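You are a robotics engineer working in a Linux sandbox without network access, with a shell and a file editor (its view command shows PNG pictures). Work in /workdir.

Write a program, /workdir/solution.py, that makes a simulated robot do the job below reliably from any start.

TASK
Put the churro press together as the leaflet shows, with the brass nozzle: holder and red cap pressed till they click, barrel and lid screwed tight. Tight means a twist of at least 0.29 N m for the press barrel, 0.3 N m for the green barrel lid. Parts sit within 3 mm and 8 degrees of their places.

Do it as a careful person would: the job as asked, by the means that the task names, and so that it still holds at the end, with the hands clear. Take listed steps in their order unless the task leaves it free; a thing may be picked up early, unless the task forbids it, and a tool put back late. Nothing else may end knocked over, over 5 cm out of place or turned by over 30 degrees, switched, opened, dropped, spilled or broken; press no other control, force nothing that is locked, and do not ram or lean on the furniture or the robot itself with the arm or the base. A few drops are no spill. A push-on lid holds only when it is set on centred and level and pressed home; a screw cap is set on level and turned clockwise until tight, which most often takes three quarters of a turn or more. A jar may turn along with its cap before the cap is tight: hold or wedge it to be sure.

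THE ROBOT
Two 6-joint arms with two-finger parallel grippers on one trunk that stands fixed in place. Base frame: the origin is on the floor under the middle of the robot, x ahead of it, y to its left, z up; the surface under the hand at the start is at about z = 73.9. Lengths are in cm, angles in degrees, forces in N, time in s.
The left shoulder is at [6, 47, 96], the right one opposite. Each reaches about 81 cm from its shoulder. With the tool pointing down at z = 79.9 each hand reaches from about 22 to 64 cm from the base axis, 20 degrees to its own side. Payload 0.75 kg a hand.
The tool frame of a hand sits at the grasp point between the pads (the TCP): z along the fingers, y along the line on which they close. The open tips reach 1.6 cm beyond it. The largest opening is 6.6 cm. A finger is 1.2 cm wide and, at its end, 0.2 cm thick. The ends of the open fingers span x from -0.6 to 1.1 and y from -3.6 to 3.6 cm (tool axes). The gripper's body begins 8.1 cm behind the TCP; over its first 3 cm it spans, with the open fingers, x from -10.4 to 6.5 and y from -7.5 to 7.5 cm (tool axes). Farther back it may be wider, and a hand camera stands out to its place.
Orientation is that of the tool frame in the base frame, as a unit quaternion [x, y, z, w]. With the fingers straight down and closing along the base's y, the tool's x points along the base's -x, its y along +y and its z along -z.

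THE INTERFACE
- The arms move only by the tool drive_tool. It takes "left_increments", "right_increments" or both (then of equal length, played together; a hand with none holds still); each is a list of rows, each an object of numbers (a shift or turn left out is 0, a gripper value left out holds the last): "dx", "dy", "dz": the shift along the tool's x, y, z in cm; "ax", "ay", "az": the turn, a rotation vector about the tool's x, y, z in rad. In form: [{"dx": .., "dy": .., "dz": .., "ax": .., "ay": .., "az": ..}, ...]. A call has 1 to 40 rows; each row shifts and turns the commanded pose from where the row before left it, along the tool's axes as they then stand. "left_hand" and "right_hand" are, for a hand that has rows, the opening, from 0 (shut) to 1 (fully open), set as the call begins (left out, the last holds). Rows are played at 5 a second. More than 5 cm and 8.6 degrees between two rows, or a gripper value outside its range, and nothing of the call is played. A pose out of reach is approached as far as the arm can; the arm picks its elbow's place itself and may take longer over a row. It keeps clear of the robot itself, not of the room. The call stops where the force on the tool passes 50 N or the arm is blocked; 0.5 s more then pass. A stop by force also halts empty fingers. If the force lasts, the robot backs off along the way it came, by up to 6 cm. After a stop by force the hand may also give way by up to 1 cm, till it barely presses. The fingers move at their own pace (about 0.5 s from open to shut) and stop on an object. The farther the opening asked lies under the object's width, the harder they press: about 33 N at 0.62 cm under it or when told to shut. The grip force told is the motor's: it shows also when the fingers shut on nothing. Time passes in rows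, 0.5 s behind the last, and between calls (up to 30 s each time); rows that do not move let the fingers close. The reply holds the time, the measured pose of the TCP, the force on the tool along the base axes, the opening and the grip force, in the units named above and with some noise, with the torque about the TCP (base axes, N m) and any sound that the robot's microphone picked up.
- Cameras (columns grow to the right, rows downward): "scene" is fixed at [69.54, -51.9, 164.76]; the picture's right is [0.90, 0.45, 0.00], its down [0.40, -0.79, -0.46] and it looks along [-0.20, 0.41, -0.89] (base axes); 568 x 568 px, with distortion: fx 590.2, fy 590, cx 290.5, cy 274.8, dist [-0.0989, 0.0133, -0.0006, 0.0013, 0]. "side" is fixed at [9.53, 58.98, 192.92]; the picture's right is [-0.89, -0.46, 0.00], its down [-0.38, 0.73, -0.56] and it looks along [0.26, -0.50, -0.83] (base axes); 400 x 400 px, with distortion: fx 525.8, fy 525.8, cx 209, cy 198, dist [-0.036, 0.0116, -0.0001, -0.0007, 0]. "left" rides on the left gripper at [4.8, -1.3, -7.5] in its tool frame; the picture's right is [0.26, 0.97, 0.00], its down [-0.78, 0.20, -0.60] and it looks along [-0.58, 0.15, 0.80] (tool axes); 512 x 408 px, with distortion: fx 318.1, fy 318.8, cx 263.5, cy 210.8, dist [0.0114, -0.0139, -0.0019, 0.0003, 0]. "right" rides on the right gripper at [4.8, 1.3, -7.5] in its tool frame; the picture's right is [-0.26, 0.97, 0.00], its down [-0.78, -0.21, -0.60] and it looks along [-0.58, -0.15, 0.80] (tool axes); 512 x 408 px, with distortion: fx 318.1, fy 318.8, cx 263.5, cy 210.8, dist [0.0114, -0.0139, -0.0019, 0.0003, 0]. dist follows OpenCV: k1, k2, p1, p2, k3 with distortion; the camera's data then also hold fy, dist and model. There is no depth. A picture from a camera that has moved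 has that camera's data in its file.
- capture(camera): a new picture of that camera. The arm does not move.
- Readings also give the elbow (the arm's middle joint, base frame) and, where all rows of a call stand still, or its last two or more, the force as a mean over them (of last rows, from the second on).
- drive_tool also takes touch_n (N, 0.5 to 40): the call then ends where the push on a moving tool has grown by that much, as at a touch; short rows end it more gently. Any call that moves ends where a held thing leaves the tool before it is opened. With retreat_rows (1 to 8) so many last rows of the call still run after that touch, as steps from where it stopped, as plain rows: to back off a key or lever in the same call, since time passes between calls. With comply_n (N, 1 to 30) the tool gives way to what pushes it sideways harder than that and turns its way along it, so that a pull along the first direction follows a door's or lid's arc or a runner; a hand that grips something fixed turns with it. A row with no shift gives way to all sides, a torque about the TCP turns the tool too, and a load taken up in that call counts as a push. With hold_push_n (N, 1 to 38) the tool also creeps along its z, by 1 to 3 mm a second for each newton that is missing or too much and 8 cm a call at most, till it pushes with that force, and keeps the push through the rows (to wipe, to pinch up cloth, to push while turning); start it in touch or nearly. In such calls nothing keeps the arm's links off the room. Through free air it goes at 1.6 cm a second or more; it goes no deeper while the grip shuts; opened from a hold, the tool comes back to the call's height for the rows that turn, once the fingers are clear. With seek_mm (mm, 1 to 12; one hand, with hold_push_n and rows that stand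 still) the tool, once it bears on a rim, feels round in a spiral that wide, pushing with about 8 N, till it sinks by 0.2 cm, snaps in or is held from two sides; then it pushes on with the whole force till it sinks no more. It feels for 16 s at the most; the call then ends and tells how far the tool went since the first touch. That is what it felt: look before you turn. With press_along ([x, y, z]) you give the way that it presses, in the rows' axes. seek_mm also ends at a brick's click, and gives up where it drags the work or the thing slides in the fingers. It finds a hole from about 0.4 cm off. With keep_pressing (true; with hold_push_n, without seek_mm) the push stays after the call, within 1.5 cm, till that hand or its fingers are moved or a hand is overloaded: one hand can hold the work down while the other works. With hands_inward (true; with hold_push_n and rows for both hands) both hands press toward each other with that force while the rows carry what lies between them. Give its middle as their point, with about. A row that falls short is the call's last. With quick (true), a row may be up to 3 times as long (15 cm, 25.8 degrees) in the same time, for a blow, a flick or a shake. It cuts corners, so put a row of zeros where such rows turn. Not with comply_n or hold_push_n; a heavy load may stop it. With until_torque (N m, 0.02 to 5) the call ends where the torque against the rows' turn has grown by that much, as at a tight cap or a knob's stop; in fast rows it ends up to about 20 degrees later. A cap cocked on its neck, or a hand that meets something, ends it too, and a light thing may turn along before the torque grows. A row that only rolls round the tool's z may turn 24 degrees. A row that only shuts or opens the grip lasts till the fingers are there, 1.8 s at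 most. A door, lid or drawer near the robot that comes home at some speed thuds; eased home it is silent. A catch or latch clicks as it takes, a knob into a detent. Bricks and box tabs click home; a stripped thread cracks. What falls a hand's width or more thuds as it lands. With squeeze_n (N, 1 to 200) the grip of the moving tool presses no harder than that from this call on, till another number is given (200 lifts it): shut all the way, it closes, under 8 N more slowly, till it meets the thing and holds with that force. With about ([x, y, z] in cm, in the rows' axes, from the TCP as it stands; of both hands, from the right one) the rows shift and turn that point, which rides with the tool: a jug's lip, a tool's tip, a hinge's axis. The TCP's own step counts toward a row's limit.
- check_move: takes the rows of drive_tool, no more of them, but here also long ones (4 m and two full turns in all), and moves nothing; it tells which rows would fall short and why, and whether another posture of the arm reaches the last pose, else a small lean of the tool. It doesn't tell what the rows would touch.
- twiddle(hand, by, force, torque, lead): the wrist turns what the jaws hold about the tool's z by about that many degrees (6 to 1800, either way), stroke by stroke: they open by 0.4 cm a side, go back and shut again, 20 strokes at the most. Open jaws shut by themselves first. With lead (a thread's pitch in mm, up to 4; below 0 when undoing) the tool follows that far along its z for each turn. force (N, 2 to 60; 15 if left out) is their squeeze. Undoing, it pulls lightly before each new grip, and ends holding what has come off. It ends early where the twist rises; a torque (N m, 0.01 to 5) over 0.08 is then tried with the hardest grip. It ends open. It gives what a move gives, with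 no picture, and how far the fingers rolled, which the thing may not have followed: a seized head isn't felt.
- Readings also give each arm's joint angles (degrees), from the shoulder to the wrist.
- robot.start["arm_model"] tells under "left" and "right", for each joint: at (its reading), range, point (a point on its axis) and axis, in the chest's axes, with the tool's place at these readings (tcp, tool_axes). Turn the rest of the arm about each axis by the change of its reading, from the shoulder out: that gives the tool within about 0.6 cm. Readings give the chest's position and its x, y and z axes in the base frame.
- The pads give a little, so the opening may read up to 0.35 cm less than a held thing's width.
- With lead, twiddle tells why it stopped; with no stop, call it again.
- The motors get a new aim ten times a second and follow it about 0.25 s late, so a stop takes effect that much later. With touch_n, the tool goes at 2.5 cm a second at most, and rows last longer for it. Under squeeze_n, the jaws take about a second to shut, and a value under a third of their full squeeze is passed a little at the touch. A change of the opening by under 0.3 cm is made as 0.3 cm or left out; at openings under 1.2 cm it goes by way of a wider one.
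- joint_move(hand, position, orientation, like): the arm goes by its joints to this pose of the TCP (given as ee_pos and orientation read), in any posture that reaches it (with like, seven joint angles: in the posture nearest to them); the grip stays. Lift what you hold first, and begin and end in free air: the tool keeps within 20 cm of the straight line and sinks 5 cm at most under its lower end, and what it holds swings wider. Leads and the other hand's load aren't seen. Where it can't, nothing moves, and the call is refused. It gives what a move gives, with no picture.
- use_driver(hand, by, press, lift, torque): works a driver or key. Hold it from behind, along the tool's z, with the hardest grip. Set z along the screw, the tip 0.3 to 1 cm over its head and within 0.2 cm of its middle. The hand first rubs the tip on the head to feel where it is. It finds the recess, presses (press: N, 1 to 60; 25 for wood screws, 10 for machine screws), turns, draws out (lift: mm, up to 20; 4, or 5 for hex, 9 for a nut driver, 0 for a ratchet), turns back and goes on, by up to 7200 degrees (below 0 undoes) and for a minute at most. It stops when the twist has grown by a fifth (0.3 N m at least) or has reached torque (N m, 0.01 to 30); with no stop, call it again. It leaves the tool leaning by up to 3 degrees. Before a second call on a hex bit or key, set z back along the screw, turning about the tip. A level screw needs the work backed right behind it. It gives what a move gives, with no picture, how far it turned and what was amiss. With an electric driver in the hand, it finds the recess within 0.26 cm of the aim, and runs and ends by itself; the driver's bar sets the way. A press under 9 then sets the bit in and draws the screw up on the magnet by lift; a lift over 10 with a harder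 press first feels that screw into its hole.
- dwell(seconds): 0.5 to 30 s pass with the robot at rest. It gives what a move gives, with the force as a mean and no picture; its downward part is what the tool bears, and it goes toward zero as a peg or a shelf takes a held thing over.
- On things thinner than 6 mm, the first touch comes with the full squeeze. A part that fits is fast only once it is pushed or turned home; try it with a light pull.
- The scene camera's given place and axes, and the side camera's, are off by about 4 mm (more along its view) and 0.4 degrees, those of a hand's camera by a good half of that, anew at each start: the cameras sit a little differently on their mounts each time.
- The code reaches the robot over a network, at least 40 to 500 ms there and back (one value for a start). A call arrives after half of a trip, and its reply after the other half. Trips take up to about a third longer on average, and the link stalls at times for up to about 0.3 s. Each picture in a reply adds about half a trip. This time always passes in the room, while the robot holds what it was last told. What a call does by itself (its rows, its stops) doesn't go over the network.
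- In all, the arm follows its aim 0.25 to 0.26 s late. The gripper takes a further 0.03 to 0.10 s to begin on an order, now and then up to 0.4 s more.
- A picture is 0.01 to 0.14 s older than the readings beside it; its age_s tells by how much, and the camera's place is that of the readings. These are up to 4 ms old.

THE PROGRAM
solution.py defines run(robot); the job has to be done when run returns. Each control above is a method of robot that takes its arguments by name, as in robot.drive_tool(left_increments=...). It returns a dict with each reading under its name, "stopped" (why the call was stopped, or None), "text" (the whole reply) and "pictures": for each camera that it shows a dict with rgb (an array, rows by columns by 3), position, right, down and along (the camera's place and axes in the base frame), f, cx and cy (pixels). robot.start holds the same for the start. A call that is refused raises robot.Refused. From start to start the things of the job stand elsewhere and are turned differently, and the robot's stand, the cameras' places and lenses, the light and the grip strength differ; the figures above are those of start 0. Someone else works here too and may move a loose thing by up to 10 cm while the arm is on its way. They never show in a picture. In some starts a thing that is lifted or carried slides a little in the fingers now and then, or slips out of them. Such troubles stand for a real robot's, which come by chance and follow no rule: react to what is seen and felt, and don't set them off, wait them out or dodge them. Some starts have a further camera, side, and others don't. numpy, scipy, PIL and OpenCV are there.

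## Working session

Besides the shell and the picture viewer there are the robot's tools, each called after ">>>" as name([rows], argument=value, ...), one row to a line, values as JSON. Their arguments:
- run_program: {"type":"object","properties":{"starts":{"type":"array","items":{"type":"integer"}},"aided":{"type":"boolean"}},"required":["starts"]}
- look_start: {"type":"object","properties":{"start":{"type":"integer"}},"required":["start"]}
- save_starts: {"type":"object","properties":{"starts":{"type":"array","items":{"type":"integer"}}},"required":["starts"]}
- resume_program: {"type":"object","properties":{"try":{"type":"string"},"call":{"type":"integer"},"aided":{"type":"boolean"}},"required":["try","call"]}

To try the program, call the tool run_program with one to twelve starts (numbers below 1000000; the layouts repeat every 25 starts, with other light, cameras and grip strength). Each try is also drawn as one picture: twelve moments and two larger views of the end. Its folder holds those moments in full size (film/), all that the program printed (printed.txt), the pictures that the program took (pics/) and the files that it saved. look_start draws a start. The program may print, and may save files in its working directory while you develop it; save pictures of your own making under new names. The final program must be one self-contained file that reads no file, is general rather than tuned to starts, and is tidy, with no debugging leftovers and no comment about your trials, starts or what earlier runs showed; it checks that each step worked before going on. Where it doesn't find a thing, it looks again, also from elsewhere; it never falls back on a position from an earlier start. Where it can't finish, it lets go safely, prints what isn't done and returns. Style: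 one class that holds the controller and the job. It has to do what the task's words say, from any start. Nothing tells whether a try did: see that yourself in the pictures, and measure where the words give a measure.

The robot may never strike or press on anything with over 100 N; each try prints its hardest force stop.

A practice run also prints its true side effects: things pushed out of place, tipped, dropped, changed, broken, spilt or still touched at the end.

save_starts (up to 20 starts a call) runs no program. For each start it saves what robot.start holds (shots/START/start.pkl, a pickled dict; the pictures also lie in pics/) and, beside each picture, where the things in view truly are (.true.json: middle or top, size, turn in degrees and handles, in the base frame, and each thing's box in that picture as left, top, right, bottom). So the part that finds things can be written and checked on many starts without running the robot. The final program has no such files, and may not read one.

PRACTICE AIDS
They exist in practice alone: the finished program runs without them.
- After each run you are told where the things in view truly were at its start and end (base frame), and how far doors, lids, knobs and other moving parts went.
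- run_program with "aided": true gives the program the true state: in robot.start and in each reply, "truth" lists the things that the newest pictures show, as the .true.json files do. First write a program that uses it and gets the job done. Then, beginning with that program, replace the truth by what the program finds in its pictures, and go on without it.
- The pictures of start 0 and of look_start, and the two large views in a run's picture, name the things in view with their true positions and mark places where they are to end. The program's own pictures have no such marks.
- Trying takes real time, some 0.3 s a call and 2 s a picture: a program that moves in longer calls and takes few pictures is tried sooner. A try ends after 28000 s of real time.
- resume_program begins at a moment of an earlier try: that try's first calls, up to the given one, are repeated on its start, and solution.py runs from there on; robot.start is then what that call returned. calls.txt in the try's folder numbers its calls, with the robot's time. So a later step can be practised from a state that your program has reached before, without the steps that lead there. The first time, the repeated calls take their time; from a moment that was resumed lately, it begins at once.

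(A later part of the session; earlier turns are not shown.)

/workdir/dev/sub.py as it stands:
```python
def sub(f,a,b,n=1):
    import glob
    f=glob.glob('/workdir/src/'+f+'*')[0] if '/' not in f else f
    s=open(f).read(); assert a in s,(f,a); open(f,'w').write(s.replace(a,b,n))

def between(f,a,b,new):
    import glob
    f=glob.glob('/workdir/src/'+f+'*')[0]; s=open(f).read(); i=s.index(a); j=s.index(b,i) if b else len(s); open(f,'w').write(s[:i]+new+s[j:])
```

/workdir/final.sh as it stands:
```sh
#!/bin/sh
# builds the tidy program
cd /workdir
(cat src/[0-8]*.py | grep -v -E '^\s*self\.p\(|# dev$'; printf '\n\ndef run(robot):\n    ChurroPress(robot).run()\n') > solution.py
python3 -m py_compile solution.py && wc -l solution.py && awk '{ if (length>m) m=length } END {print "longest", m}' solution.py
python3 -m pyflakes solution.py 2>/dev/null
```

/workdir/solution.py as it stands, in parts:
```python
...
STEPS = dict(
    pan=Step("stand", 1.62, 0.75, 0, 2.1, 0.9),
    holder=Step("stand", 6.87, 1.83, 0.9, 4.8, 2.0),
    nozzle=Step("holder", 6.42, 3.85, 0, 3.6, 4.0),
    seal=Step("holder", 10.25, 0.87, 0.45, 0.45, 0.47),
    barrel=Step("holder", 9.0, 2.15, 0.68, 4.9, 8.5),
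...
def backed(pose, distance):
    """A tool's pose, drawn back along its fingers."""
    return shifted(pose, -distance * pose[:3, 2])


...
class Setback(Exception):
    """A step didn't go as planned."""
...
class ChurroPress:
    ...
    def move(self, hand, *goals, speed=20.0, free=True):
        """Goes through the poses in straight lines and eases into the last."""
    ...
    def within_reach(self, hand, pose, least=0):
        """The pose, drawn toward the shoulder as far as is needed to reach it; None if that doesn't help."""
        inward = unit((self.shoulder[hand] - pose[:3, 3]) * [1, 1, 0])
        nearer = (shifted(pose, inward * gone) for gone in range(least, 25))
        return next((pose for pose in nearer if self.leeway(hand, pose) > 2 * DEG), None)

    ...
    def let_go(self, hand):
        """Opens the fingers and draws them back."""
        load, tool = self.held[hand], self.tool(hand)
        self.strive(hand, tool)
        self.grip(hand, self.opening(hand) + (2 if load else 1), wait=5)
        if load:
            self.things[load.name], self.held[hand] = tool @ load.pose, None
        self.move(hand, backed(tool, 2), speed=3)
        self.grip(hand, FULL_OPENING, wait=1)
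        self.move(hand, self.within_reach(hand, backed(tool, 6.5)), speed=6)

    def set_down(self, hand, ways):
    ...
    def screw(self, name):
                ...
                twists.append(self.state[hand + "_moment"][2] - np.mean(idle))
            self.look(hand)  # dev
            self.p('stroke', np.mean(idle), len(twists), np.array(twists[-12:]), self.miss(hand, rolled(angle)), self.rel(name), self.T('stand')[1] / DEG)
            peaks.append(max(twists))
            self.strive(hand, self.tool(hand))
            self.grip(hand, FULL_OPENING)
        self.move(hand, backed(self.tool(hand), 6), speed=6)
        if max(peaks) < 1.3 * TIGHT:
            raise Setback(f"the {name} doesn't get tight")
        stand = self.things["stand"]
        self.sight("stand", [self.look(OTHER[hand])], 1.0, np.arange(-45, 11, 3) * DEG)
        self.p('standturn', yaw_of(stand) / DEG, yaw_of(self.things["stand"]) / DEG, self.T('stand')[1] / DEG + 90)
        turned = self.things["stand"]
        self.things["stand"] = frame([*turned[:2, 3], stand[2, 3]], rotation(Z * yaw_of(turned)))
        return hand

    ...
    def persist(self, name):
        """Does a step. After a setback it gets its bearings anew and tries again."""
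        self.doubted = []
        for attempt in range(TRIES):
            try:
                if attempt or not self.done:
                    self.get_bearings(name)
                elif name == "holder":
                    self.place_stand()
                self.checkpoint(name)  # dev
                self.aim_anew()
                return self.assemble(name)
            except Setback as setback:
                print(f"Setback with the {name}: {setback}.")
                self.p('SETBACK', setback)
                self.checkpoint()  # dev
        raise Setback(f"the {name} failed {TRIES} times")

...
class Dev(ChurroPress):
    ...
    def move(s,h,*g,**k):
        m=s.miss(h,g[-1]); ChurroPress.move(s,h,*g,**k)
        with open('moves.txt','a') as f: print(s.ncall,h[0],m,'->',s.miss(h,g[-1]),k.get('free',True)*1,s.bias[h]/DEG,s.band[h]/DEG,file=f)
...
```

```bash
cd /workdir && cat src/50_plan.py; cat dev/devtail.py; cat dev/full.py
```

```text
    # ------------------------------------------------------------------ planning

    def gaps(self, points, skip=()):
        """How far points lie from the table and the things on it."""
        flat = points.reshape(-1, 3)
        gaps = flat[:, 2] - self.table
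        for name, pose in self.things.items():
            part = self.parts[name]
            near = np.flatnonzero(np.linalg.norm(flat - carry(pose, part.middle), axis=1) < part.size + 8)
            if len(near) and name not in skip:
                gaps[near] = np.minimum(gaps[near], distance_to(part.solids, carry(inverse(pose), flat[near])))
        return gaps.reshape(points.shape[:-1])

    def clearance(self, hand, poses, opening, load=None, skip=()):
        """The gaps round the hand, and round what it holds, with one row for each of its poses."""
        balls = hand_balls(hand, opening)
        if load:
            points = carry(load.pose, few(self.parts[load.name].edges[:, :3], 120))
            balls = np.vstack([balls, np.c_[points, np.zeros(len(points))]])
        return self.gaps(np.array([carry(pose, balls[:, :3]) for pose in poses]), skip) - balls[:, 3]

    def leeway(self, hand, pose):
        """How far a pose keeps the arm from its limits, a straight elbow, a straight wrist and its own shoulder."""
        q, reach = self.posture(hand, pose), np.linalg.norm(pose[:2, 3] - self.shoulder[hand][:2])
        return min(self.joint_margin(q), (q[2] - 25 * DEG) / 5, q[4] - 16 * DEG, (reach - 17) / 10)

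    def strain(self, hand, poses, opening, skip=()):
        """How awkward a row of poses is for an arm: over 50 where one touches something, infinite out of reach."""
        leeway = min(self.leeway(hand, pose) for pose in poses)
        if leeway < 2 * DEG:
            return np.inf
        q = np.array([self.posture(hand, pose) for pose in poses])
        if np.ptp(q, axis=0).max() > 70 * DEG:
            return np.inf
        balls, gaps = hand_balls(hand, opening), self.clearance(hand, poses, opening, skip=skip)
        room = np.minimum(0.15 + 0.7 * (1.6 - balls[:, 2]), 1) + balls[:, 3] / 2
        crowding = (np.maximum(1 - gaps / room, 0) ** 2).max(0).sum()
        return 3 * DEG / leeway + 0.08 * (q[:, [3, 5]] ** 2).sum(1).mean() + crowding + 50 * (gaps.min() < 0)

    def within_reach(self, hand, pose, least=0):
        """The pose, drawn toward the shoulder as far as is needed to reach it; None if that doesn't help."""
        inward = unit((self.shoulder[hand] - pose[:3, 3]) * [1, 1, 0])
        nearer = (shifted(pose, inward * gone) for gone in range(least, 25))
        return next((pose for pose in nearer if self.leeway(hand, pose) > 2 * DEG), None)

    def sweep(self, hand, stops, pitch):
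        """Joint angles that lead from the arm's posture through the given ones, each about a pitch from the last."""
        path = [self.joints(hand)]
        for q in stops:
            poses = [self.forward(hand, path[-1] + (q - path[-1]) * s) for s in np.linspace(0, 1, 5)]
            steps = [inverse(a) @ b for a, b in zip(poses, poses[1:])]
            length = sum(max(np.linalg.norm(s[:3, 3]), 30 * np.linalg.norm(rotation_vector(s[:3, :3]))) for s in steps)
            shares = np.linspace(0, 1, int(length / pitch) + 2)[1:]
            path += list(path[-1] + np.outer(shares - 0.11 * np.sin(2 * np.pi * shares), q - path[-1]))
        return path[1:]

    def travel(self, hand, goal):
        """Goes to a pose by the lowest way that keeps the hand and its load clear of things."""
        start, ways = self.tool(hand), []
        for height, inward in [(-10, 0), *itertools.product((14, 20, 26, 32, 38, 44), (0, 10))]:
            vias = [self.within_reach(hand, shifted(pose, Z * max(self.table + height - pose[2, 3], 0)), inward)
                    for pose in (start, goal) if inward or self.table + height > pose[2, 3]]
            stops = [self.motor_angles(hand, pose, self.posture(hand, pose))
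                     for pose in [*vias, goal] if pose is not None]
            if self.joint_margin(stops[-1]) < -2 * DEG:
                raise Setback(f"the {hand} arm can't reach {goal[:3, 3].round(1)}")
            path = self.sweep(hand, stops, 1.5)
            poses = np.array([start] + [self.correction(hand, q) @ self.forward(hand, q) for q in path])
            gaps = self.clearance(hand, poses, self.opening(hand), self.held[hand]).min(1)
            near_ends = [gaps[end] - 0.2 + 0.15 * np.linalg.norm(poses[:, :3, 3] - poses[end, :3, 3], axis=1)
                         for end in (0, -1)]
            ways.append(((gaps - np.minimum(np.minimum(*near_ends), 3)).min(), gaps.min() - min(gaps[0], 0.3), stops))
            if ways[-1][0] >= 0:
                break
        _, gap, stops = max(ways, key=lambda way: way[0])
        if gap < -0.2:
            raise Setback(f"the {hand} arm has no clear way to {goal[:3, 3].round(1)}")
        self.follow(hand, self.sweep(hand, stops, 2.2 if self.held[hand] else 2.8))

    def seat(self, name):
        """Where a part belongs."""
        step, stand = STEPS[name], self.things["stand"]
        x, y, _ = carry(self.things[step.on], [-0.95 * (name == "pan"), 0, self.parts[step.on].height])
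        return frame([x, y, stand[2, 3] + step.height], stand[:3, :3])

    def reseat(self):
        """What has been fitted goes where the stand goes."""
        for name in self.done if "stand" in self.things else ():
            self.things[name] = self.seat(name)

    def ways_in(self, name):
        """The rows of poses by which a part can come to its seat: the pan from the side, the others from above."""
        seat, over = self.seat(name), Z * STEPS[name].entry
        if name == "pan":
            return [[seat @ frame(over + [-0.8, y, 0.6]) for y in (side, 0)] + [seat] for side in (9.5, -9.5)]
        spins = np.arange(0, 360, 180 if name == "holder" else 15) * DEG
        return [[shifted(spun(seat, spin), up) for up in (over + 1.2 * Z, STEPS[name].rest * Z)] for spin in spins]

    def best_way(self, hand, grasp, width, ways):
        """Of the ways that a part can go, the one that is easiest with this grasp: its strain and the part's poses."""
        opening = min(width + 1, FULL_OPENING)
        strains = [self.strain(hand, [pose @ grasp for pose in way], opening) for way in ways]
        return min(zip(strains, ways), key=lambda pair: pair[0], default=(np.inf, None))

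    def grasps(self, hand, name, higher):
        """The ways to grip a part as it rests: a drawback, the tool's pose in the part's frame, and the width.

        The pan is taken by its handle, the seal by its wall, and the others across their axes. A short part that lies
        against something can also be taken by its ends, to be laid aside."""
        pose, part, tips, width = self.things[name], self.parts[name], STEPS[name].tips, STEPS[name].width
        if abs(pose[2, 2]) > 0.7:
            flip = frame() if pose[2, 2] > 0 else frame(part.height * Z, rotation(np.pi * Y))
            spins, pad = range(0, 360, 180 if name == "pan" else 15), [0.3, -2.12 * SIDE[hand] * (name == "seal"), 1.1]
            for spin, lean in grid(spins, (0, 10, 20, 30, 40, -10, -20, -30)) * DEG:
                axes = tool_axes(spin, lean)
                contact = [-6.6 * (name == "pan"), 0, tips + higher + 0.5 * np.cos(lean) + 0.5 * abs(np.sin(lean))]
                yield 1.5 * abs(lean), flip @ frame(contact - axes @ pad, axes), width
            return
        across, levels = np.arctan2(pose[2, 1], pose[2, 0]), (4.5, 6.5, tips + 0.9) if tips > 5 else (tips + 0.35,)
        pad = np.array([0.3, 0, 0.6 + 1.3 * higher])
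        for roll, half, lean, level in grid((0, 12, 24, -12, -24), (0, 180), np.r_[30:150:10, -30:-150:-10], levels):
            axes = tool_axes(across + (half + roll) * DEG, lean * DEG)
            drawback = (abs(lean) + 2 * abs(roll)) * DEG + 0.1 * abs(level - part.middle[2])
            yield drawback, frame(level * Z - axes @ pad, axes), width
        for roll, spin in grid((0, 15, 30, -15, -30), (-90, 90)) * DEG if part.height < 5 else ():
            axes = tool_axes(across + roll, -90 * DEG) @ rotation(Z * spin)
            yield 4 + abs(roll), frame(part.middle - axes @ pad, axes), part.height

    def plan(self, name, ways, hands=HANDS):
        """The hand and the grasp with which a part is best taken and brought along one of the ways, or None.

        Where room is short, the fingers open less, or grip higher."""
        lift, best, least = Z * (5 if name == "nozzle" else 2.5), None, 50
        options = [(penalty + drawback, hand, grasp, width, min(width + room, FULL_OPENING))
                   for penalty, (room, higher) in enumerate(((1.8, 0), (1.0, 0), (1.2, 0.42)))
                   for hand in hands for drawback, grasp, width in self.grasps(hand, name, higher)]
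        for cost, hand, grasp, width, opening in sorted(options, key=lambda option: option[0]):
            if cost + 0.3 > least:
                break
            tool = self.things[name] @ grasp
            cost += self.strain(hand, [backed(tool, 6.5), backed(tool, 2), tool, shifted(tool, lift)], opening)
            if cost < least:
                shutting = (width, (width + opening) / 2)
                gap = min(self.clearance(hand, [tool], shut, skip=(name,)).min() for shut in shutting)
                cost += self.best_way(hand, grasp, width, ways)[0] + 10 * max(0.15 - gap, 0) + 50 * (gap < 0)
            if cost < least:
                least, best = cost, SimpleNamespace(hand=hand, grasp=grasp, width=width, opening=opening, lift=lift)
                best.cost = cost  # dev
        return best

    def ways_aside(self, name, ready=True):
        """The rows of poses by which a part can be put down on the bare table, upright or lying, and ready for a hand
        to fit it from there. What stands on its head is tipped as far as the hand can lean, and left to lie down."""
        things, part, options = dict(self.things), self.parts[name], []
        tilts = [100] if things.get(name, frame())[2, 2] < -0.7 else self.tilts(name)
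        poses = [pose for tilt in tilts for pose in self.resting(name, tilt)[::4]]
        for place, pose in itertools.product(grid([29], [-24, 22], [self.table]), poses):
            pose = self.things[name] = shifted(pose, place)
            free = self.gaps(carry(pose, few(part.edges[:, :3], 60)) + 0.5 * Z, (name,)).min() > 0.4
            if free and (not ready or self.plan(name, self.ways_in(name), ["left" if place[1] > 0 else "right"])):
                spins = np.arange(0, 360, 360 if name == "pan" else 180 if name == "holder" else 12) * DEG
                options += [[shifted(spun(pose, spin), 3 * Z), spun(pose, spin)] for spin in spins]
        self.things = things
        return options

    def tightness(self, poses, room):
        """For each pose of the stand, the square of what it lacks of so much room."""
        rim = few(self.parts["stand"].solids[0].edges[:, :3], 70) * [1, 1, 0] + 0.9 * Z
        gaps = self.gaps(np.array([carry(pose, rim) for pose in poses]), ("stand", *self.done))
        return np.maximum(room - gaps.min(1), 0) ** 2

    def column_first(self):
        """Whether the stand has its column, and not its open side, toward the robot."""
        return bool(self.things["stand"][0, 0] < 0)

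    def stand_site(self):
        """The stand's pose at the site: square to the robot, and clear of the trays. If the pan is still to go in
        from the far side, the site is nearer the left arm."""
        places = grid(np.arange(-1.2, 2.5, 0.3), np.arange(-2, 3.5, 0.5), [0])
        site = frame([*SITE, self.things["stand"][2, 3]], rotation(Z * np.pi * self.column_first()))
        site = site @ frame([-1, -4.5 * (self.column_first() and "pan" not in self.done), 0])
        costs = 20 * self.tightness([shifted(site, place) for place in places], 1.0) + np.linalg.norm(places, axis=1)
        return shifted(site, places[costs.argmin()])

    def stand_route(self):
        """The poses by which the stand goes to the site. Till the pan is in, they end where there is room for it."""
        stand, site = self.things["stand"], self.stand_site()

        def route(via, pitch):
            corners = np.array([stand[:3, 3], via, site[:3, 3]])
            gone = np.cumsum(np.linalg.norm(np.diff(corners, axis=0, prepend=corners[:1]), axis=1))
            poses = [frame([np.interp(s, gone, column) for column in corners.T],
                           rotation(Z * (yaw_of(stand) + min(s / 12, 1) * yaw_of(site @ inverse(stand)))))
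                     for s in np.linspace(0, gone[-1], int(gone[-1] / pitch) + 2)]
            return gone[-1] + 10 * pitch * self.tightness(poses, 1.5).sum(), poses

        vias = grid(np.arange(27, 45, 1.5), stand[1, 3] + np.arange(-4, 4.1), [stand[2, 3]])
        poses = route(min(vias, key=lambda via: route(via, 1.0)[0]), 0.35)[1]
        return list(itertools.takewhile(lambda pose: "pan" in self.done or carry(pose, -8 * X)[0] > 25, poses))

    def stand_grasp(self, route, tired):
        """The hand that can best draw the stand, its pose in the stand's frame, and the width that it grips.

        That is the wall of the ring or else, since the stand easily tips toward its column, the column's foot."""
        holds, plans = [(0, np.array([6.4, 0, 5]), yaw, 3.9) for yaw in (0, np.pi)], []
        if not self.column_first():
            holds = [(2 * abs(bearing), 3.1 * heading(bearing) + 7.8 * Z, bearing + spin, 1.3)
                     for bearing, spin in grid((-75, -65, -55, -45, 45, 55, 65, 75), (-90, 90)) * DEG]
        for hand, (cost, point, yaw, width), lean in itertools.product(HANDS, holds, np.arange(-50, 51, 5) * DEG):
            axes = tool_axes(yaw, lean)
            grasp = frame(point - axes @ [0.3, 0, 0.6], axes)
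            for pose, skip in ((route[0], ()), (route[-1], ("stand", "pan"))):
                cost += self.strain(hand, [backed(pose @ grasp, back) for back in (6, 1.2)], width + 1.3, skip)
            if cost < 50 and min(self.leeway(hand, pose @ grasp) for pose in route[::3]) > 2 * DEG:
                plans.append((cost + abs(lean) + 50 * (hand == tired), hand, grasp, width))
        if not plans:
            raise Setback("no hand reaches the stand")
        return min(plans, key=lambda plan: plan[0])[1:]


import pickle, os, time, traceback, sys
def light(v): return SimpleNamespace(**{k:x for k,x in v.__dict__.items() if k in('hand','rgb','q','opening','read_tool','read_camera','lens','camera','tool','n','truth','tag')})
RAW=[]
class Dev(ChurroPress):
    def __init__(s, robot):
        s.ncall=0; s.saved=[]; s.logf=open('dev.txt','a'); s.truth={}
        s.note_truth(robot.start)
        ChurroPress.__init__(s, robot)
    def note_truth(s,r):
        for t in r.get('truth',[]) or []: s.truth[t['name']]=t
    def p(s,*a):
        np.set_printoptions(precision=2,suppress=True,linewidth=200)
        print('[%d %.0fs]'%(s.ncall,s.state['t']),*[round(float(x),2) if isinstance(x,(float,np.floating)) else x for x in a],file=s.logf,flush=True)
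    def call(s,name,**k):
        r=ChurroPress.call(s,name,**k); s.ncall+=1; s.note_truth(r)
        for h in HANDS:
            if h+'_increments' in k: RAW.append(dict(n=s.ncall,hand=h,aim=s.aim[h],read=s.reading(h),q=s.joints(h),F=np.r_[r[h+'_force'],r[h+'_moment']],load=s.held[h] and s.held[h].name,by=[f.name for f in traceback.extract_stack()[-7:-2]],way=sys._getframe(2).f_locals.get('way'),free=sys._getframe(2).f_locals.get('free')))
        if name!='capture':
            extra=[l for l in r['text'].split('\n') if l and not l.startswith(('t:','left_','right_','chest','left joints','right joints'))]
            if extra and not(len(extra)==1 and extra[0].startswith('stops so far')): s.p('   >>',name,{a:b for a,b in k.items() if 'increments' not in a},extra)
        return r
    def look(s,hand):
        v=ChurroPress.look(s,hand); v.n=s.ncall; v.truth=dict(s.truth); v.tag=getattr(s,'tag',''); s.saved.append(light(v)); return v
    def checkpoint(s,name=''):
        D={k:v for k,v in s.__dict__.items() if k not in('robot','logf','saved','parts')}
        for k in('views','overview'):
            if k in D: D[k]=[light(v) for v in D[k]]
        D['matches']=[]; D['views']=[]
        pickle.dump(D,open(f'ck_{s.ncall}.pkl','wb')); s.p('CHECKPOINT',name)
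    def restore(s,path):
        st=s.state; s.__dict__.update(pickle.load(open(path,'rb'))); s.state=st
    def finish(s):
        pickle.dump((RAW,{k:v for k,v in s.robot.start.items() if k!='pictures'}),open('raw.pkl','wb'))
        pickle.dump((s.saved,dict(table=s.table,error=s.error,shoulder=s.shoulder,cloud=getattr(s,'cloud',None))),open('views.pkl','wb'))
    def T(s,name):
        if not s.truth: return 0,0,0
        t=s.truth[[n for n in s.truth if name in n][0]]; return np.array(t['centre']),t['yaw']*DEG,t['tilt']
    def F(s,h): return np.array(s.state[h+'_force']),np.array(s.state[h+'_moment'])
    def move(s,h,*g,**k):
        m=s.miss(h,g[-1]); ChurroPress.move(s,h,*g,**k)
        with open('moves.txt','a') as f: print(s.ncall,h[0],m,'->',s.miss(h,g[-1]),k.get('free',True)*1,s.bias[h]/DEG,s.band[h]/DEG,file=f)
    def rel(s,n):
        N=dict(pan='drip pan',holder='nozzle holder',nozzle='brass star nozzle',seal='red seal ring',barrel='press barrel',plunger='plunger',lid='green barrel lid',disc='wooden palm disc',cap='red end cap')
        if N[n] not in s.truth: return None
        t=s.truth[N[n]]; S=s.truth['green press stand']; R=rotation(Z*(S['yaw']+90)*DEG)
        return 'true',R.T@(np.array(t['centre'])-S['centre'])+[1+1.8*(n=='pan'),0,4.35-t['size'][2]/2],t['yaw']-S['yaw'],t['tilt']
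    def off(s,n,P=0):
        N=dict(stand='green press stand',pan='drip pan',holder='nozzle holder',nozzle='brass star nozzle',seal='red seal ring',barrel='press barrel',plunger='plunger',lid='green barrel lid',disc='wooden palm disc',cap='red end cap',steel_nozzle='plain steel nozzle',left_tray='nozzle tray',right_tray='plunger tray')
        if P is None or N[n] not in s.truth: return ''
        P=s.things[n] if np.ndim(P)==0 else P; t=s.truth[N[n]]
        return 'off',carry(P,[{'stand':1,'pan':-1.8}.get(n,0),0,t['size'][2]/2])-t['centre'],'tilt',round(angle_between(P[:3,2],Z)/DEG),t['tilt']
    def pload(s,view,load,found,slid):
        f=slid if slid.score>found.score*min(1.08+2*angle_between(slid.pose[:3,2],found.pose[:3,2]),1.38) else found; new=inverse(view.tool)@f.pose
        s.p('load',load.name,found.score,slid.score,(new-load.pose)[:3,3],rotation_vector(new[:3,:3]@load.pose[:3,:3].T)/DEG,s.off(load.name,f.pose))
    def bel(s,h):
        P=inverse(s.things['stand'])@s.tool(h)@s.held[h].pose; return 'believed',P[:3,3],P[:2,2]/DEG
def begin(d,run=None):
    s=int(os.getcwd().split('start')[-1])
    if run: d.restore(f'/workdir/runs/{run[0]:03d}_start{s}/ck_{run[1]}.pkl')
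    else: d.restore(f'/workdir/runs/012_start{s}/ck_42.pkl'); d.things=pickle.load(open(f'/workdir/ck/things{s}.pkl','rb'))
def run(robot):
    d=Dev(robot)
    try: experiment(d)
    except Exception: traceback.print_exc(); d.p(traceback.format_exc())
    finally: d.finish()
def aims_at(d,run,call):
    s=int(os.getcwd().split('start')[-1]); R,_=pickle.load(open(f'/workdir/runs/{run:03d}_start{s}/raw.pkl','rb'))
    for h in HANDS: d.aim[h]=next(r['aim'] for r in R if r['hand']==h and r['n']>call)
def experiment(d): d.run()
```

```bash
cd /workdir && cp -r src src_060 && cat > /tmp/e.py <<'EOF'
exec(open('/workdir/dev/sub.py').read())
sub('60','''        self.move(hand, self.within_reach(hand, backed(tool, 6.5)), speed=6)
''','''        clear = self.within_reach(hand, backed(tool, 6.5))
        self.move(hand, backed(tool, 6.5) if clear is None else clear, speed=6)
''')
sub('60','''        except Setback as setback:
            print(f"Not done: {', '.join(name for name in STEPS if name not in self.done)}; {setback}.")
''','''        except Exception as trouble:
            print(f"Not done: {', '.join(name for name in STEPS if name not in self.done)}; {trouble}.")
''')
sub('60','''            raise Setback(f"the {name} doesn't get tight")
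''','''            raise Setback(f"the {name} doesn't get tight")
        print(f"The {name} is screwed tight with {max(peaks):.2f} N m.")
''')
EOF
python3 /tmp/e.py && ./final.sh && awk 'length>120 {print FILENAME": "FNR": "length}' solution.py; grep -n "# dev\|self\.p(\|self\.T(\|self\.F(\|self\.rel(\|self\.off(" solution.py
```

```text
1661 solution.py
longest 121
```

```bash
cd /workdir && awk '{ if (length($0)>120) print FNR": "length($0)": "$0 }' solution.py; tail -30 solution.py; ls runs | tail -3
```

```text
940: 121:         """Whether the cap stands on its head. Its outline hardly tells, but its upper end is then dark in the middle."""
                self.aim_anew()
                return self.assemble(name)
            except Setback as setback:
                print(f"Setback with the {name}: {setback}.")
        raise Setback(f"the {name} failed {TRIES} times")

    def withdraw(self):
        """Lets go and takes both hands clear, as far as that can be done."""
        with contextlib.suppress(Setback):
            self.free_hands()
        for hand in HANDS:
            with contextlib.suppress(Setback):
                if self.held[hand]:
                    self.advance(hand, shifted(self.tool(hand), (self.table - self.tool(hand)[2, 3]) * Z))
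                    self.let_go(hand)
                self.park(hand)

    def run(self):
        self.aim_anew()
        try:
            for name in STEPS:
                self.persist(name)
                self.done.append(name)
        except Exception as trouble:
            print(f"Not done: {', '.join(name for name in STEPS if name not in self.done)}; {trouble}.")
        self.withdraw()


def run(robot):
    ChurroPress(robot).run()
057_start123
058_start112
059_start107
```

```bash
cd /workdir && cat > /tmp/e.py <<'EOF'
exec(open('/workdir/dev/sub.py').read())
sub('45','Its outline hardly tells, but its upper end is then dark in the middle.','Its outline hardly tells, but its top is then dark in the middle.')
EOF
python3 /tmp/e.py && ./final.sh && cp solution.py final_v1.py
```

```text
1661 solution.py
longest 120
```

>>> run_program(starts=[203,208,210,219,220])

```text
start 203: the program ran to its end; ended at 1605 s after 995 calls; force stops 0; side effects: none; picture: runs/060_start203/film.png
truly, at the start (base frame, cm): green press stand middle [55.1, -0.7, 78.6], turned 78.0 degrees; drip pan middle [57.0, 29.9, 76.3], turned -93.0 degrees; brass star nozzle middle [59.7, 16.5, 77.4], turned -93.0 degrees; red seal ring middle [48.2, 25.2, 75.3], turned -93.0 degrees; plunger middle [57.5, -22.3, 81.7], turned 91.0 degrees; wooden palm disc middle [55.3, -35.7, 75.7], turned 62.0 degrees; nozzle holder middle [45.1, -15.8, 76.6], turned -111.0 degrees; press barrel middle [57.9, -15.1, 77.8], turned -32.0 degrees; green barrel lid middle [47.1, -28.2, 75.9], turned 4.0 degrees; red end cap middle [38.5, -30.1, 75.1], turned -128.0 degrees; plain steel nozzle middle [51.7, 16.9, 77.4], turned -93.0 degrees; nozzle tray middle [55.0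, 23.2, 76.6], turned -93.0 degrees; plunger tray middle [52.7, -26.2, 74.9], turned -92.0 degrees
truly, at the end (base frame, cm): green press stand middle [30.6, -3.0, 78.6], turned 87.0 degrees; drip pan middle [34.4, -3.1, 77.3], turned 88.0 degrees; brass star nozzle middle [31.6, -3.0, 83.0], turned -121.0 degrees; red seal ring middle [31.6, -3.0, 84.9], turned -80.0 degrees; plunger middle [31.6, -3.0, 92.2], turned 120.0 degrees; wooden palm disc middle [31.6, -3.0, 97.3], turned 105.0 degrees; nozzle holder middle [31.6, -3.0, 82.8], turned -94.0 degrees; press barrel middle [31.6, -3.0, 89.0], turned 73.0 degrees; green barrel lid middle [31.6, -3.0, 94.6], turned 27.0 degrees; red end cap middle [31.6, -3.0, 99.0], turned -71.0 degrees; plunger tray middle [52.7, -26.2, 74.9], turned -92.0 degrees; plain steel nozzle middle [51.8, 16.8, 77.4], turned -92.0 degrees; nozzle tray middle [55.0, 23.2, 76.6], turned -92.0 degrees
Setback with the pan: the stand isn't where it was.
The barrel is screwed tight with 0.60 N m.
The lid is screwed tight with 0.65 N m.

start 208: the program ran to its end; ended at 1700 s after 1062 calls; force stops 0; side effects: none; picture: runs/060_start208/film.png
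truly, at the start (base frame, cm): green press stand middle [47.8, 3.8, 79.0], turned 73.0 degrees; drip pan middle [59.1, 34.1, 76.7], turned -96.0 degrees; brass star nozzle middle [61.6, 25.1, 77.7], turned 113.0 degrees; red seal ring middle [50.1, 30.0, 75.7], turned -96.0 degrees; plunger middle [59.2, -21.9, 82.1], turned -95.0 degrees; wooden palm disc middle [54.3, -30.1, 76.1], turned -131.0 degrees; nozzle holder middle [49.0, -12.0, 77.0], turned -95.0 degrees; press barrel middle [60.9, -13.7, 78.2], turned -143.0 degrees; green barrel lid middle [49.8, -20.9, 76.3], turned -104.0 degrees; red end cap middle [40.1, -21.8, 75.5], turned 115.0 degrees; plunger tray middle [53.7, -21.9, 75.3], turned -95.0 degrees; plain steel nozzle middle [53.0, 21.4, 77.8], turned -96.0 degrees
truly, at the end (base frame, cm): green press stand middle [30.7, -3.5, 79.0], turned 79.0 degrees; drip pan middle [34.2, -4.2, 78.0], turned 80.0 degrees; brass star nozzle middle [31.7, -3.7, 83.4], turned 53.0 degrees; red seal ring middle [31.7, -3.7, 85.3], turned -96.0 degrees; plunger middle [31.7, -3.7, 92.6], turned -61.0 degrees; wooden palm disc middle [31.7, -3.7, 97.7], turned -84.0 degrees; nozzle holder middle [31.7, -3.7, 83.2], turned -102.0 degrees; press barrel middle [31.7, -3.7, 89.4], turned 157.0 degrees; green barrel lid middle [31.7, -3.7, 95.0], turned -76.0 degrees; red end cap middle [31.7, -3.7, 99.4], turned 150.0 degrees; plain steel nozzle middle [53.0, 21.4, 77.8], turned -96.0 degrees; plunger tray middle [53.7, -21.9, 75.3], turned -95.0 degrees; nozzle tray middle [56.7, 27.6, 77.0], turned -96.0 degrees
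Setback with the seal: the seal doesn't sit in its place.
The barrel is screwed tight with 0.74 N m.
The lid is screwed tight with 0.77 N m.

start 210: the program ran to its end; ended at 2094 s after 1043 calls; force stops 0; side effects: none; picture: runs/060_start210/film.png
truly, at the start (base frame, cm): green press stand middle [51.3, 0.9, 79.1], turned -85.0 degrees; drip pan middle [53.0, 31.7, 76.8], turned -98.0 degrees; brass star nozzle middle [40.1, 20.0, 77.7], turned -78.0 degrees; red seal ring middle [43.9, 27.9, 75.8], turned -98.0 degrees; plunger middle [55.9, -25.8, 82.2], turned 46.0 degrees; wooden palm disc middle [50.3, -34.0, 76.2], turned 165.0 degrees; nozzle holder middle [44.9, -12.7, 77.1], turned 64.0 degrees; press barrel middle [53.4, -15.7, 78.1], turned -48.0 degrees; green barrel lid middle [44.0, -23.0, 76.4], turned -97.0 degrees; red end cap middle [40.5, -29.9, 76.2], turned 129.0 degrees; plain steel nozzle middle [46.4, 19.3, 77.9], turned -98.0 degrees; nozzle tray middle [50.4, 25.3, 77.1], turned -98.0 degrees; plunger tray middle [49.4, -24.2, 75.4], turned -97.0 degrees
truly, at the end (base frame, cm): green press stand middle [31.1, -2.6, 79.1], turned -88.0 degrees; drip pan middle [27.4, -2.7, 77.8], turned -88.0 degrees; brass star nozzle middle [30.2, -2.7, 83.5], turned -106.0 degrees; red seal ring middle [30.2, -2.8, 85.4], turned -50.0 degrees; plunger middle [30.2, -2.7, 92.7], turned 78.0 degrees; wooden palm disc middle [30.2, -2.7, 97.8], turned -178.0 degrees; nozzle holder middle [30.2, -2.7, 83.3], turned 91.0 degrees; press barrel middle [30.2, -2.7, 89.5], turned 179.0 degrees; green barrel lid middle [30.2, -2.7, 95.1], turned -79.0 degrees; red end cap middle [30.2, -2.7, 99.5], turned 172.0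 degrees; plain steel nozzle middle [46.4, 19.3, 77.9], turned -98.0 degrees; plunger tray middle [49.4, -24.2, 75.4], turned -97.0 degrees; nozzle tray middle [50.4, 25.3, 77.1], turned -98.0 degrees; red napkin middle [55.7, -52.9, 77.3], its own corners [[47.7, -46.2, 74.9], [47.9, -56.6, 74.9], [55.0, -62.5, 72.6], [67.1, -46.0, 74.9]], 29% lying open
truly, parts that move: front door knob turns from 0 (shut) to 55 (open) degrees: -0 at the start, -0 to -0 on the way, -0 at the end
Setback with the seal: the fingers shut to 0.00 cm on the seal.
Setback with the seal: the left arm stopped in row 7 (left hand): the held thing left the tool; the commanded pose is now the measured one.
The barrel is screwed tight with 0.73 N m.
The lid is screwed tight with 0.60 N m.

start 219: the program ran to its end; ended at 2707 s after 1294 calls; force stops 0; side effects: none; picture: runs/060_start219/film.png
truly, at the start (base frame, cm): green press stand middle [50.5, 13.8, 78.8], turned -90.0 degrees; drip pan middle [54.6, 43.7, 76.4], turned -87.0 degrees; brass star nozzle middle [61.8, 26.3, 77.5], turned -57.0 degrees; red seal ring middle [46.4, 38.1, 75.5], turned -87.0 degrees; plunger middle [62.4, -10.4, 81.9], turned -55.0 degrees; wooden palm disc middle [60.1, -21.2, 75.8], turned -87.0 degrees; nozzle holder middle [48.2, -3.5, 76.7], turned -87.0 degrees; press barrel middle [59.2, -2.9, 80.8], turned -87.0 degrees; green barrel lid middle [49.1, -20.4, 76.1], turned 131.0 degrees; red end cap middle [41.0, -16.9, 75.2], turned -18.0 degrees; plain steel nozzle middle [50.7, 30.1, 77.6], turned -87.0 degrees; plunger tray middle [54.1, -12.7, 75.0], turned -87.0 degrees; nozzle tray middle [53.3, 36.8, 76.7], turned -87.0 degrees
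truly, at the end (base frame, cm): green press stand middle [30.7, -2.7, 78.8], turned -89.0 degrees; drip pan middle [26.9, -2.7, 77.4], turned -89.0 degrees; brass star nozzle middle [29.7, -2.7, 83.2], turned -101.0 degrees; red seal ring middle [29.7, -2.8, 85.1], turned -91.0 degrees; plunger middle [29.7, -2.7, 92.4], turned 168.0 degrees; wooden palm disc middle [29.7, -2.7, 97.5], turned -57.0 degrees; nozzle holder middle [29.7, -2.7, 82.9], turned -91.0 degrees; press barrel middle [29.7, -2.7, 89.2], turned -161.0 degrees; green barrel lid middle [29.7, -2.7, 94.8], turned 140.0 degrees; red end cap middle [29.7, -2.7, 99.2], turned 12.0 degrees; plain steel nozzle middle [50.7, 30.1, 77.6], turned -87.0 degrees; nozzle tray middle [53.3, 36.8, 76.7], turned -87.0 degrees
Setback with the pan: the stand isn't where it was.
Setback with the nozzle: the left_tray isn't where it was.
Setback with the seal: the left arm stopped in row 3 (left hand): the held thing left the tool; the commanded pose is now the measured one.
The barrel is screwed tight with 0.73 N m.
Setback with the plunger: the plunger isn't on the press.
The lid is screwed tight with 0.75 N m.

start 220: the program ran to its end; ended at 1613 s after 953 calls; force stops 0; side effects: none; picture: runs/060_start220/film.png
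truly, at the start (base frame, cm): green press stand middle [54.6, -0.3, 79.0], turned -82.0 degrees; drip pan middle [52.7, 29.0, 76.6], turned -84.0 degrees; brass star nozzle middle [61.9, 15.3, 77.6], turned 19.0 degrees; red seal ring middle [44.8, 23.0, 75.7], turned -84.0 degrees; plunger middle [58.2, -25.0, 82.1], turned -117.0 degrees; wooden palm disc middle [63.5, -32.8, 76.0], turned -46.0 degrees; nozzle holder middle [52.6, -16.4, 76.9], turned 46.0 degrees; press barrel middle [61.4, -17.2, 81.0], turned -84.0 degrees; green barrel lid middle [54.1, -34.0, 76.3], turned -13.0 degrees; red end cap middle [44.3, -35.6, 75.4], turned -81.0 degrees; plain steel nozzle middle [49.4, 15.3, 77.8], turned -84.0 degrees; nozzle tray middle [51.7, 22.1, 76.9], turned -84.0 degrees; plunger tray middle [56.9, -27.2, 75.2], turned -84.0 degrees
truly, at the end (base frame, cm): green press stand middle [30.4, -2.9, 79.0], turned -82.0 degrees; drip pan middle [26.6, -3.5, 77.6], turned -82.0 degrees; brass star nozzle middle [29.4, -3.1, 83.4], turned 70.0 degrees; red seal ring middle [29.3, -3.1, 85.3], turned -66.0 degrees; plunger middle [29.2, -3.0, 92.6], turned -79.0 degrees; wooden palm disc middle [29.1, -3.0, 97.6], turned 10.0 degrees; nozzle holder middle [29.3, -3.0, 83.1], turned 97.0 degrees; press barrel middle [29.2, -3.0, 89.3], turned 173.0 degrees; green barrel lid middle [29.2, -3.0, 94.9], turned 32.0 degrees; red end cap middle [29.1, -3.0, 99.4], turned -30.0 degrees; plain steel nozzle middle [49.4, 15.3, 77.8], turned -84.0 degrees; nozzle tray middle [51.7, 22.0, 76.9], turned -84.0 degrees; plunger tray middle [56.9, -27.2, 75.2], turned -84.0 degrees; small teal t-shirt middle [58.6, 48.7, 78.4], its own corners (two of the hem, then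 the upper outer ends) [[52.1, 47.8, 75.1], [56.7, 48.6, 75.1], [62.8, 40.1, 75.9], [53.3, 53.2, 75.1]], the middle of its top edge [67.9, 47.4, 75.2], 18% lying open; white washing tub middle [58.5, 47.9, 77.1], turned -84.0 degrees
The barrel is screwed tight with 0.61 N m.
The lid is screwed tight with 0.73 N m.
```

View /workdir/runs/060_start208/film.png

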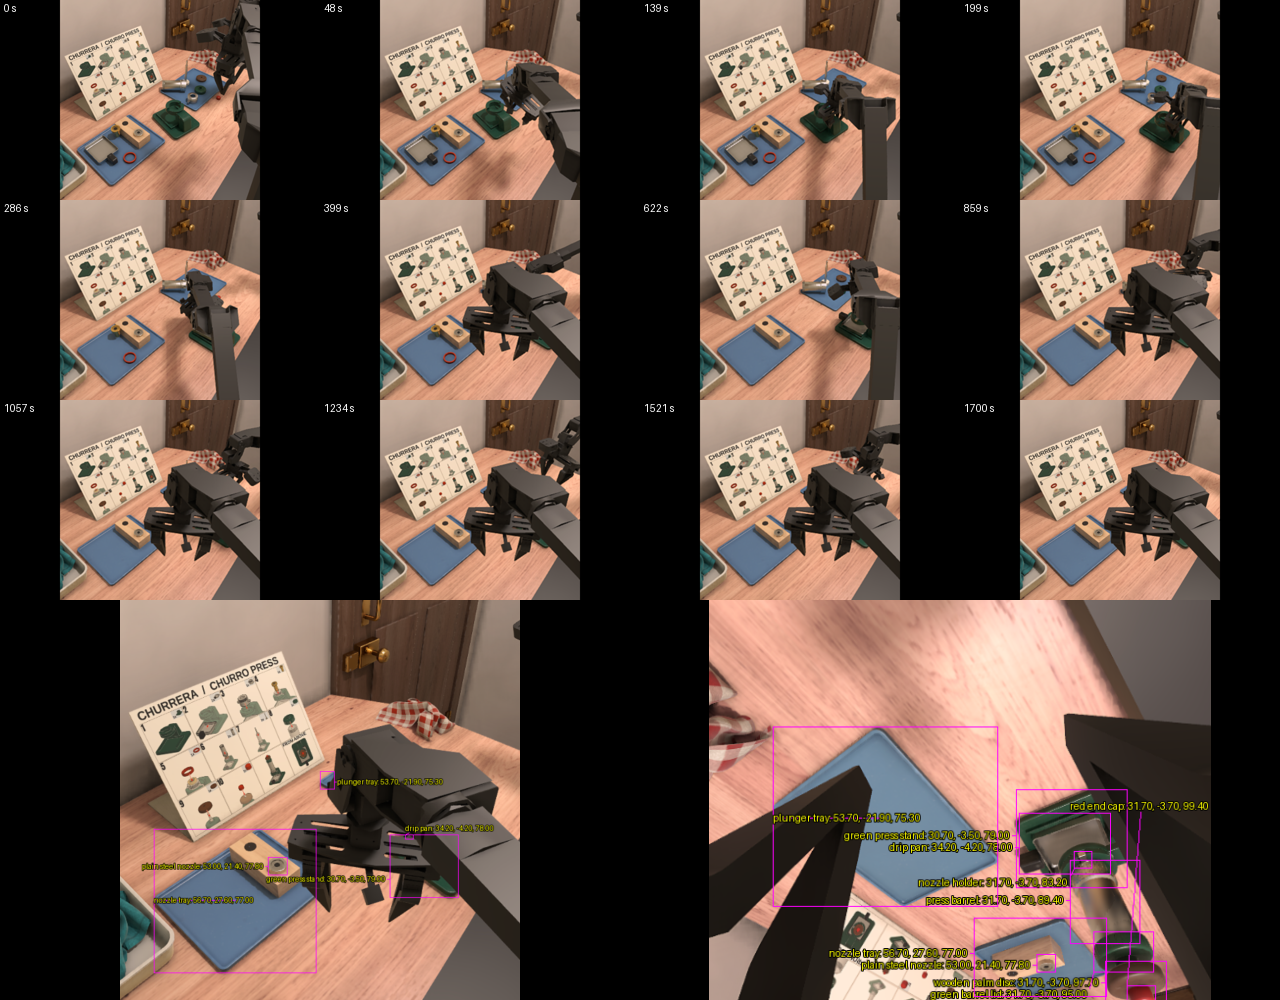

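```bash
cd /workdir/runs/060_start208 && ls . film && ls pics | wc -l && ls pics | grep png | tr '\n' ' ' && head -5 calls.txt
```

```text
.:
calls.txt
film
film.png
pics
printed.txt
solution.py

film:
00_0s.png
01_48s.png
02_139s.png
03_199s.png
04_286s.png
05_399s.png
06_622s.png
07_859s.png
08_1057s.png
09_1234s.png
10_1521s.png
11_1700s.png
364
000_left.png 000_right.png 000_scene.png 000_side.png 010_left.png 012_left.png 015_left.png 017_left.png 020_left.png 022_left.png 025_left.png 027_left.png 030_left.png 034_right.png 036_right.png 039_right.png 041_right.png 044_right.png 046_right.png 049_right.png 051_right.png 054_right.png 058_left.png 082_left.png 086_right.png 1001_left.png 1003_right.png 1005_right.png 1007_right.png 1011_right.png 1013_left.png 1014_right.png 1023_right.png 1025_left.png 1026_right.png 1047_right.png 1049_right.png 1051_right.png 1056_right.png 1058_left.png 1059_right.png 1061_right.png 1070_right.png 1072_left.png 1073_right.png 1091_right.png 1093_right.png 1095_right.png 1098_left.png 1114_right.png 1116_right.png 1118_right.png 113_right.png 117_left.png 136_left.png 139_right.png 142_right.png 144_right.png 147_left.png 150_left.png 152_left.png 156_left.png 158_right.png 159_left.png 168_left.png 172_right.png 173_left.png 190_left.png 193_left.png 195_left.png 197_left.png 216_left.png 220_right.png 222_right.png 224_right.png 227_left.png 230_left.png 232_left.png 235_right.png 237_right.png 240_right.png 259_right.png 261_right.png 263_right.png 268_right.png 270_left.png 271_right.png 279_right.png 282_left.png 283_right.png 297_right.png 299_right.png 302_right.png 305_left.png 325_right.png 327_right.png 329_right.png 334_left.png 336_right.png 337_left.png 346_left.png 348_right.png 349_left.png 366_left.png 368_left.png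 370_left.png 374_left.png 376_right.png 377_left.png 386_left.png 388_right.png 389_left.png 396_left.png 412_left.png 419_left.png 429_left.png 432_left.png 434_left.png 438_left.png 448_right.png 450_right.png 453_right.png 458_left.png 460_left.png 462_left.png 464_left.png 466_left.png 468_left.png 470_left.png 473_left.png 475_left.png 478_right.png 480_right.png 482_right.png 484_right.png 486_right.png 488_right.png 490_right.png 493_right.png 495_right.png 499_right.png 501_right.png 503_right.png 506_left.png 508_left.png 510_left.png 513_right.png 515_right.png 517_right.png 524_right.png 526_left.png 527_right.png 535_right.png 538_left.png 539_right.png 561_right.png 563_right.png 565_right.png 567_left.png 736_left.png 740_right.png 742_right.png 744_right.png 748_right.png 750_left.png 751_right.png 760_right.png 762_left.png 763_right.png 790_right.png 792_right.png 794_right.png 798_right.png 800_left.png 801_right.png 810_right.png 812_left.png 813_right.png 836_right.png 838_right.png 840_right.png 842_left.png 1 1.4 s joint_move
2 2.2 s joint_move
3 3.4 s drive_tool
4 4.6 s drive_tool
5 8.0 s drive_tool
```

```bash
cd /workdir && cat > dev/sheet.py <<'EOF'
import sys,glob,cv2,numpy as np
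run=glob.glob(f'/workdir/runs/{sys.argv[1]}')[0]; cols=int(sys.argv[2]); ims=[]
for n in sys.argv[3:]:
    f=[x for x in glob.glob(f'{run}/pics/{int(n):03d}_*.png')][0]; im=cv2.imread(f); cv2.putText(im,f.split('/')[-1],(5,18),0,0.6,(0,255,255),2); ims.append(im)
while len(ims)%cols: ims.append(ims[0]*0)
cv2.imwrite('/workdir/pics/a.png',np.vstack([np.hstack(ims[i:i+cols]) for i in range(0,len(ims),cols)]))
EOF
python3 dev/sheet.py 060_start208 3 193 195 197 235 237 240 499 501 503
```

```text
(no output)
```

View /workdir/pics/a.png

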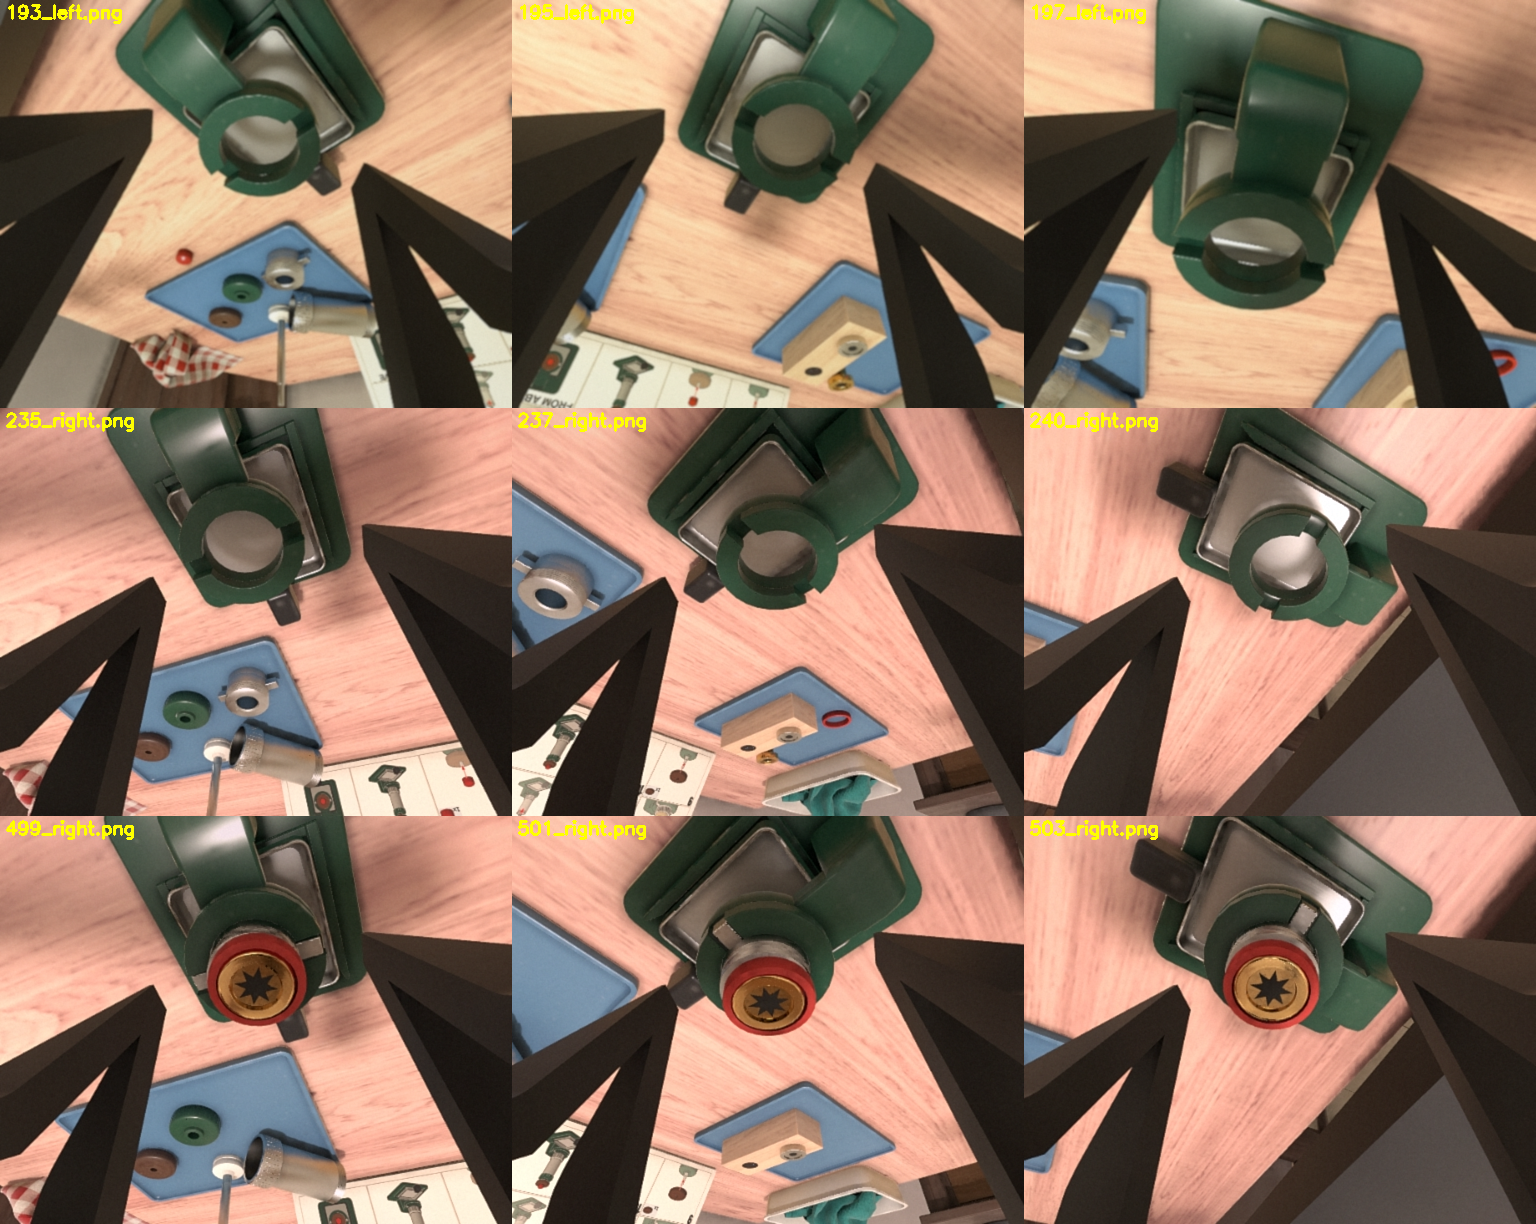

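```bash
cd /workdir && python3 dev/sheet.py 060_start208 3 270 526 567 736 762 842 1001 1058 1098
```

```text
(no output)
```

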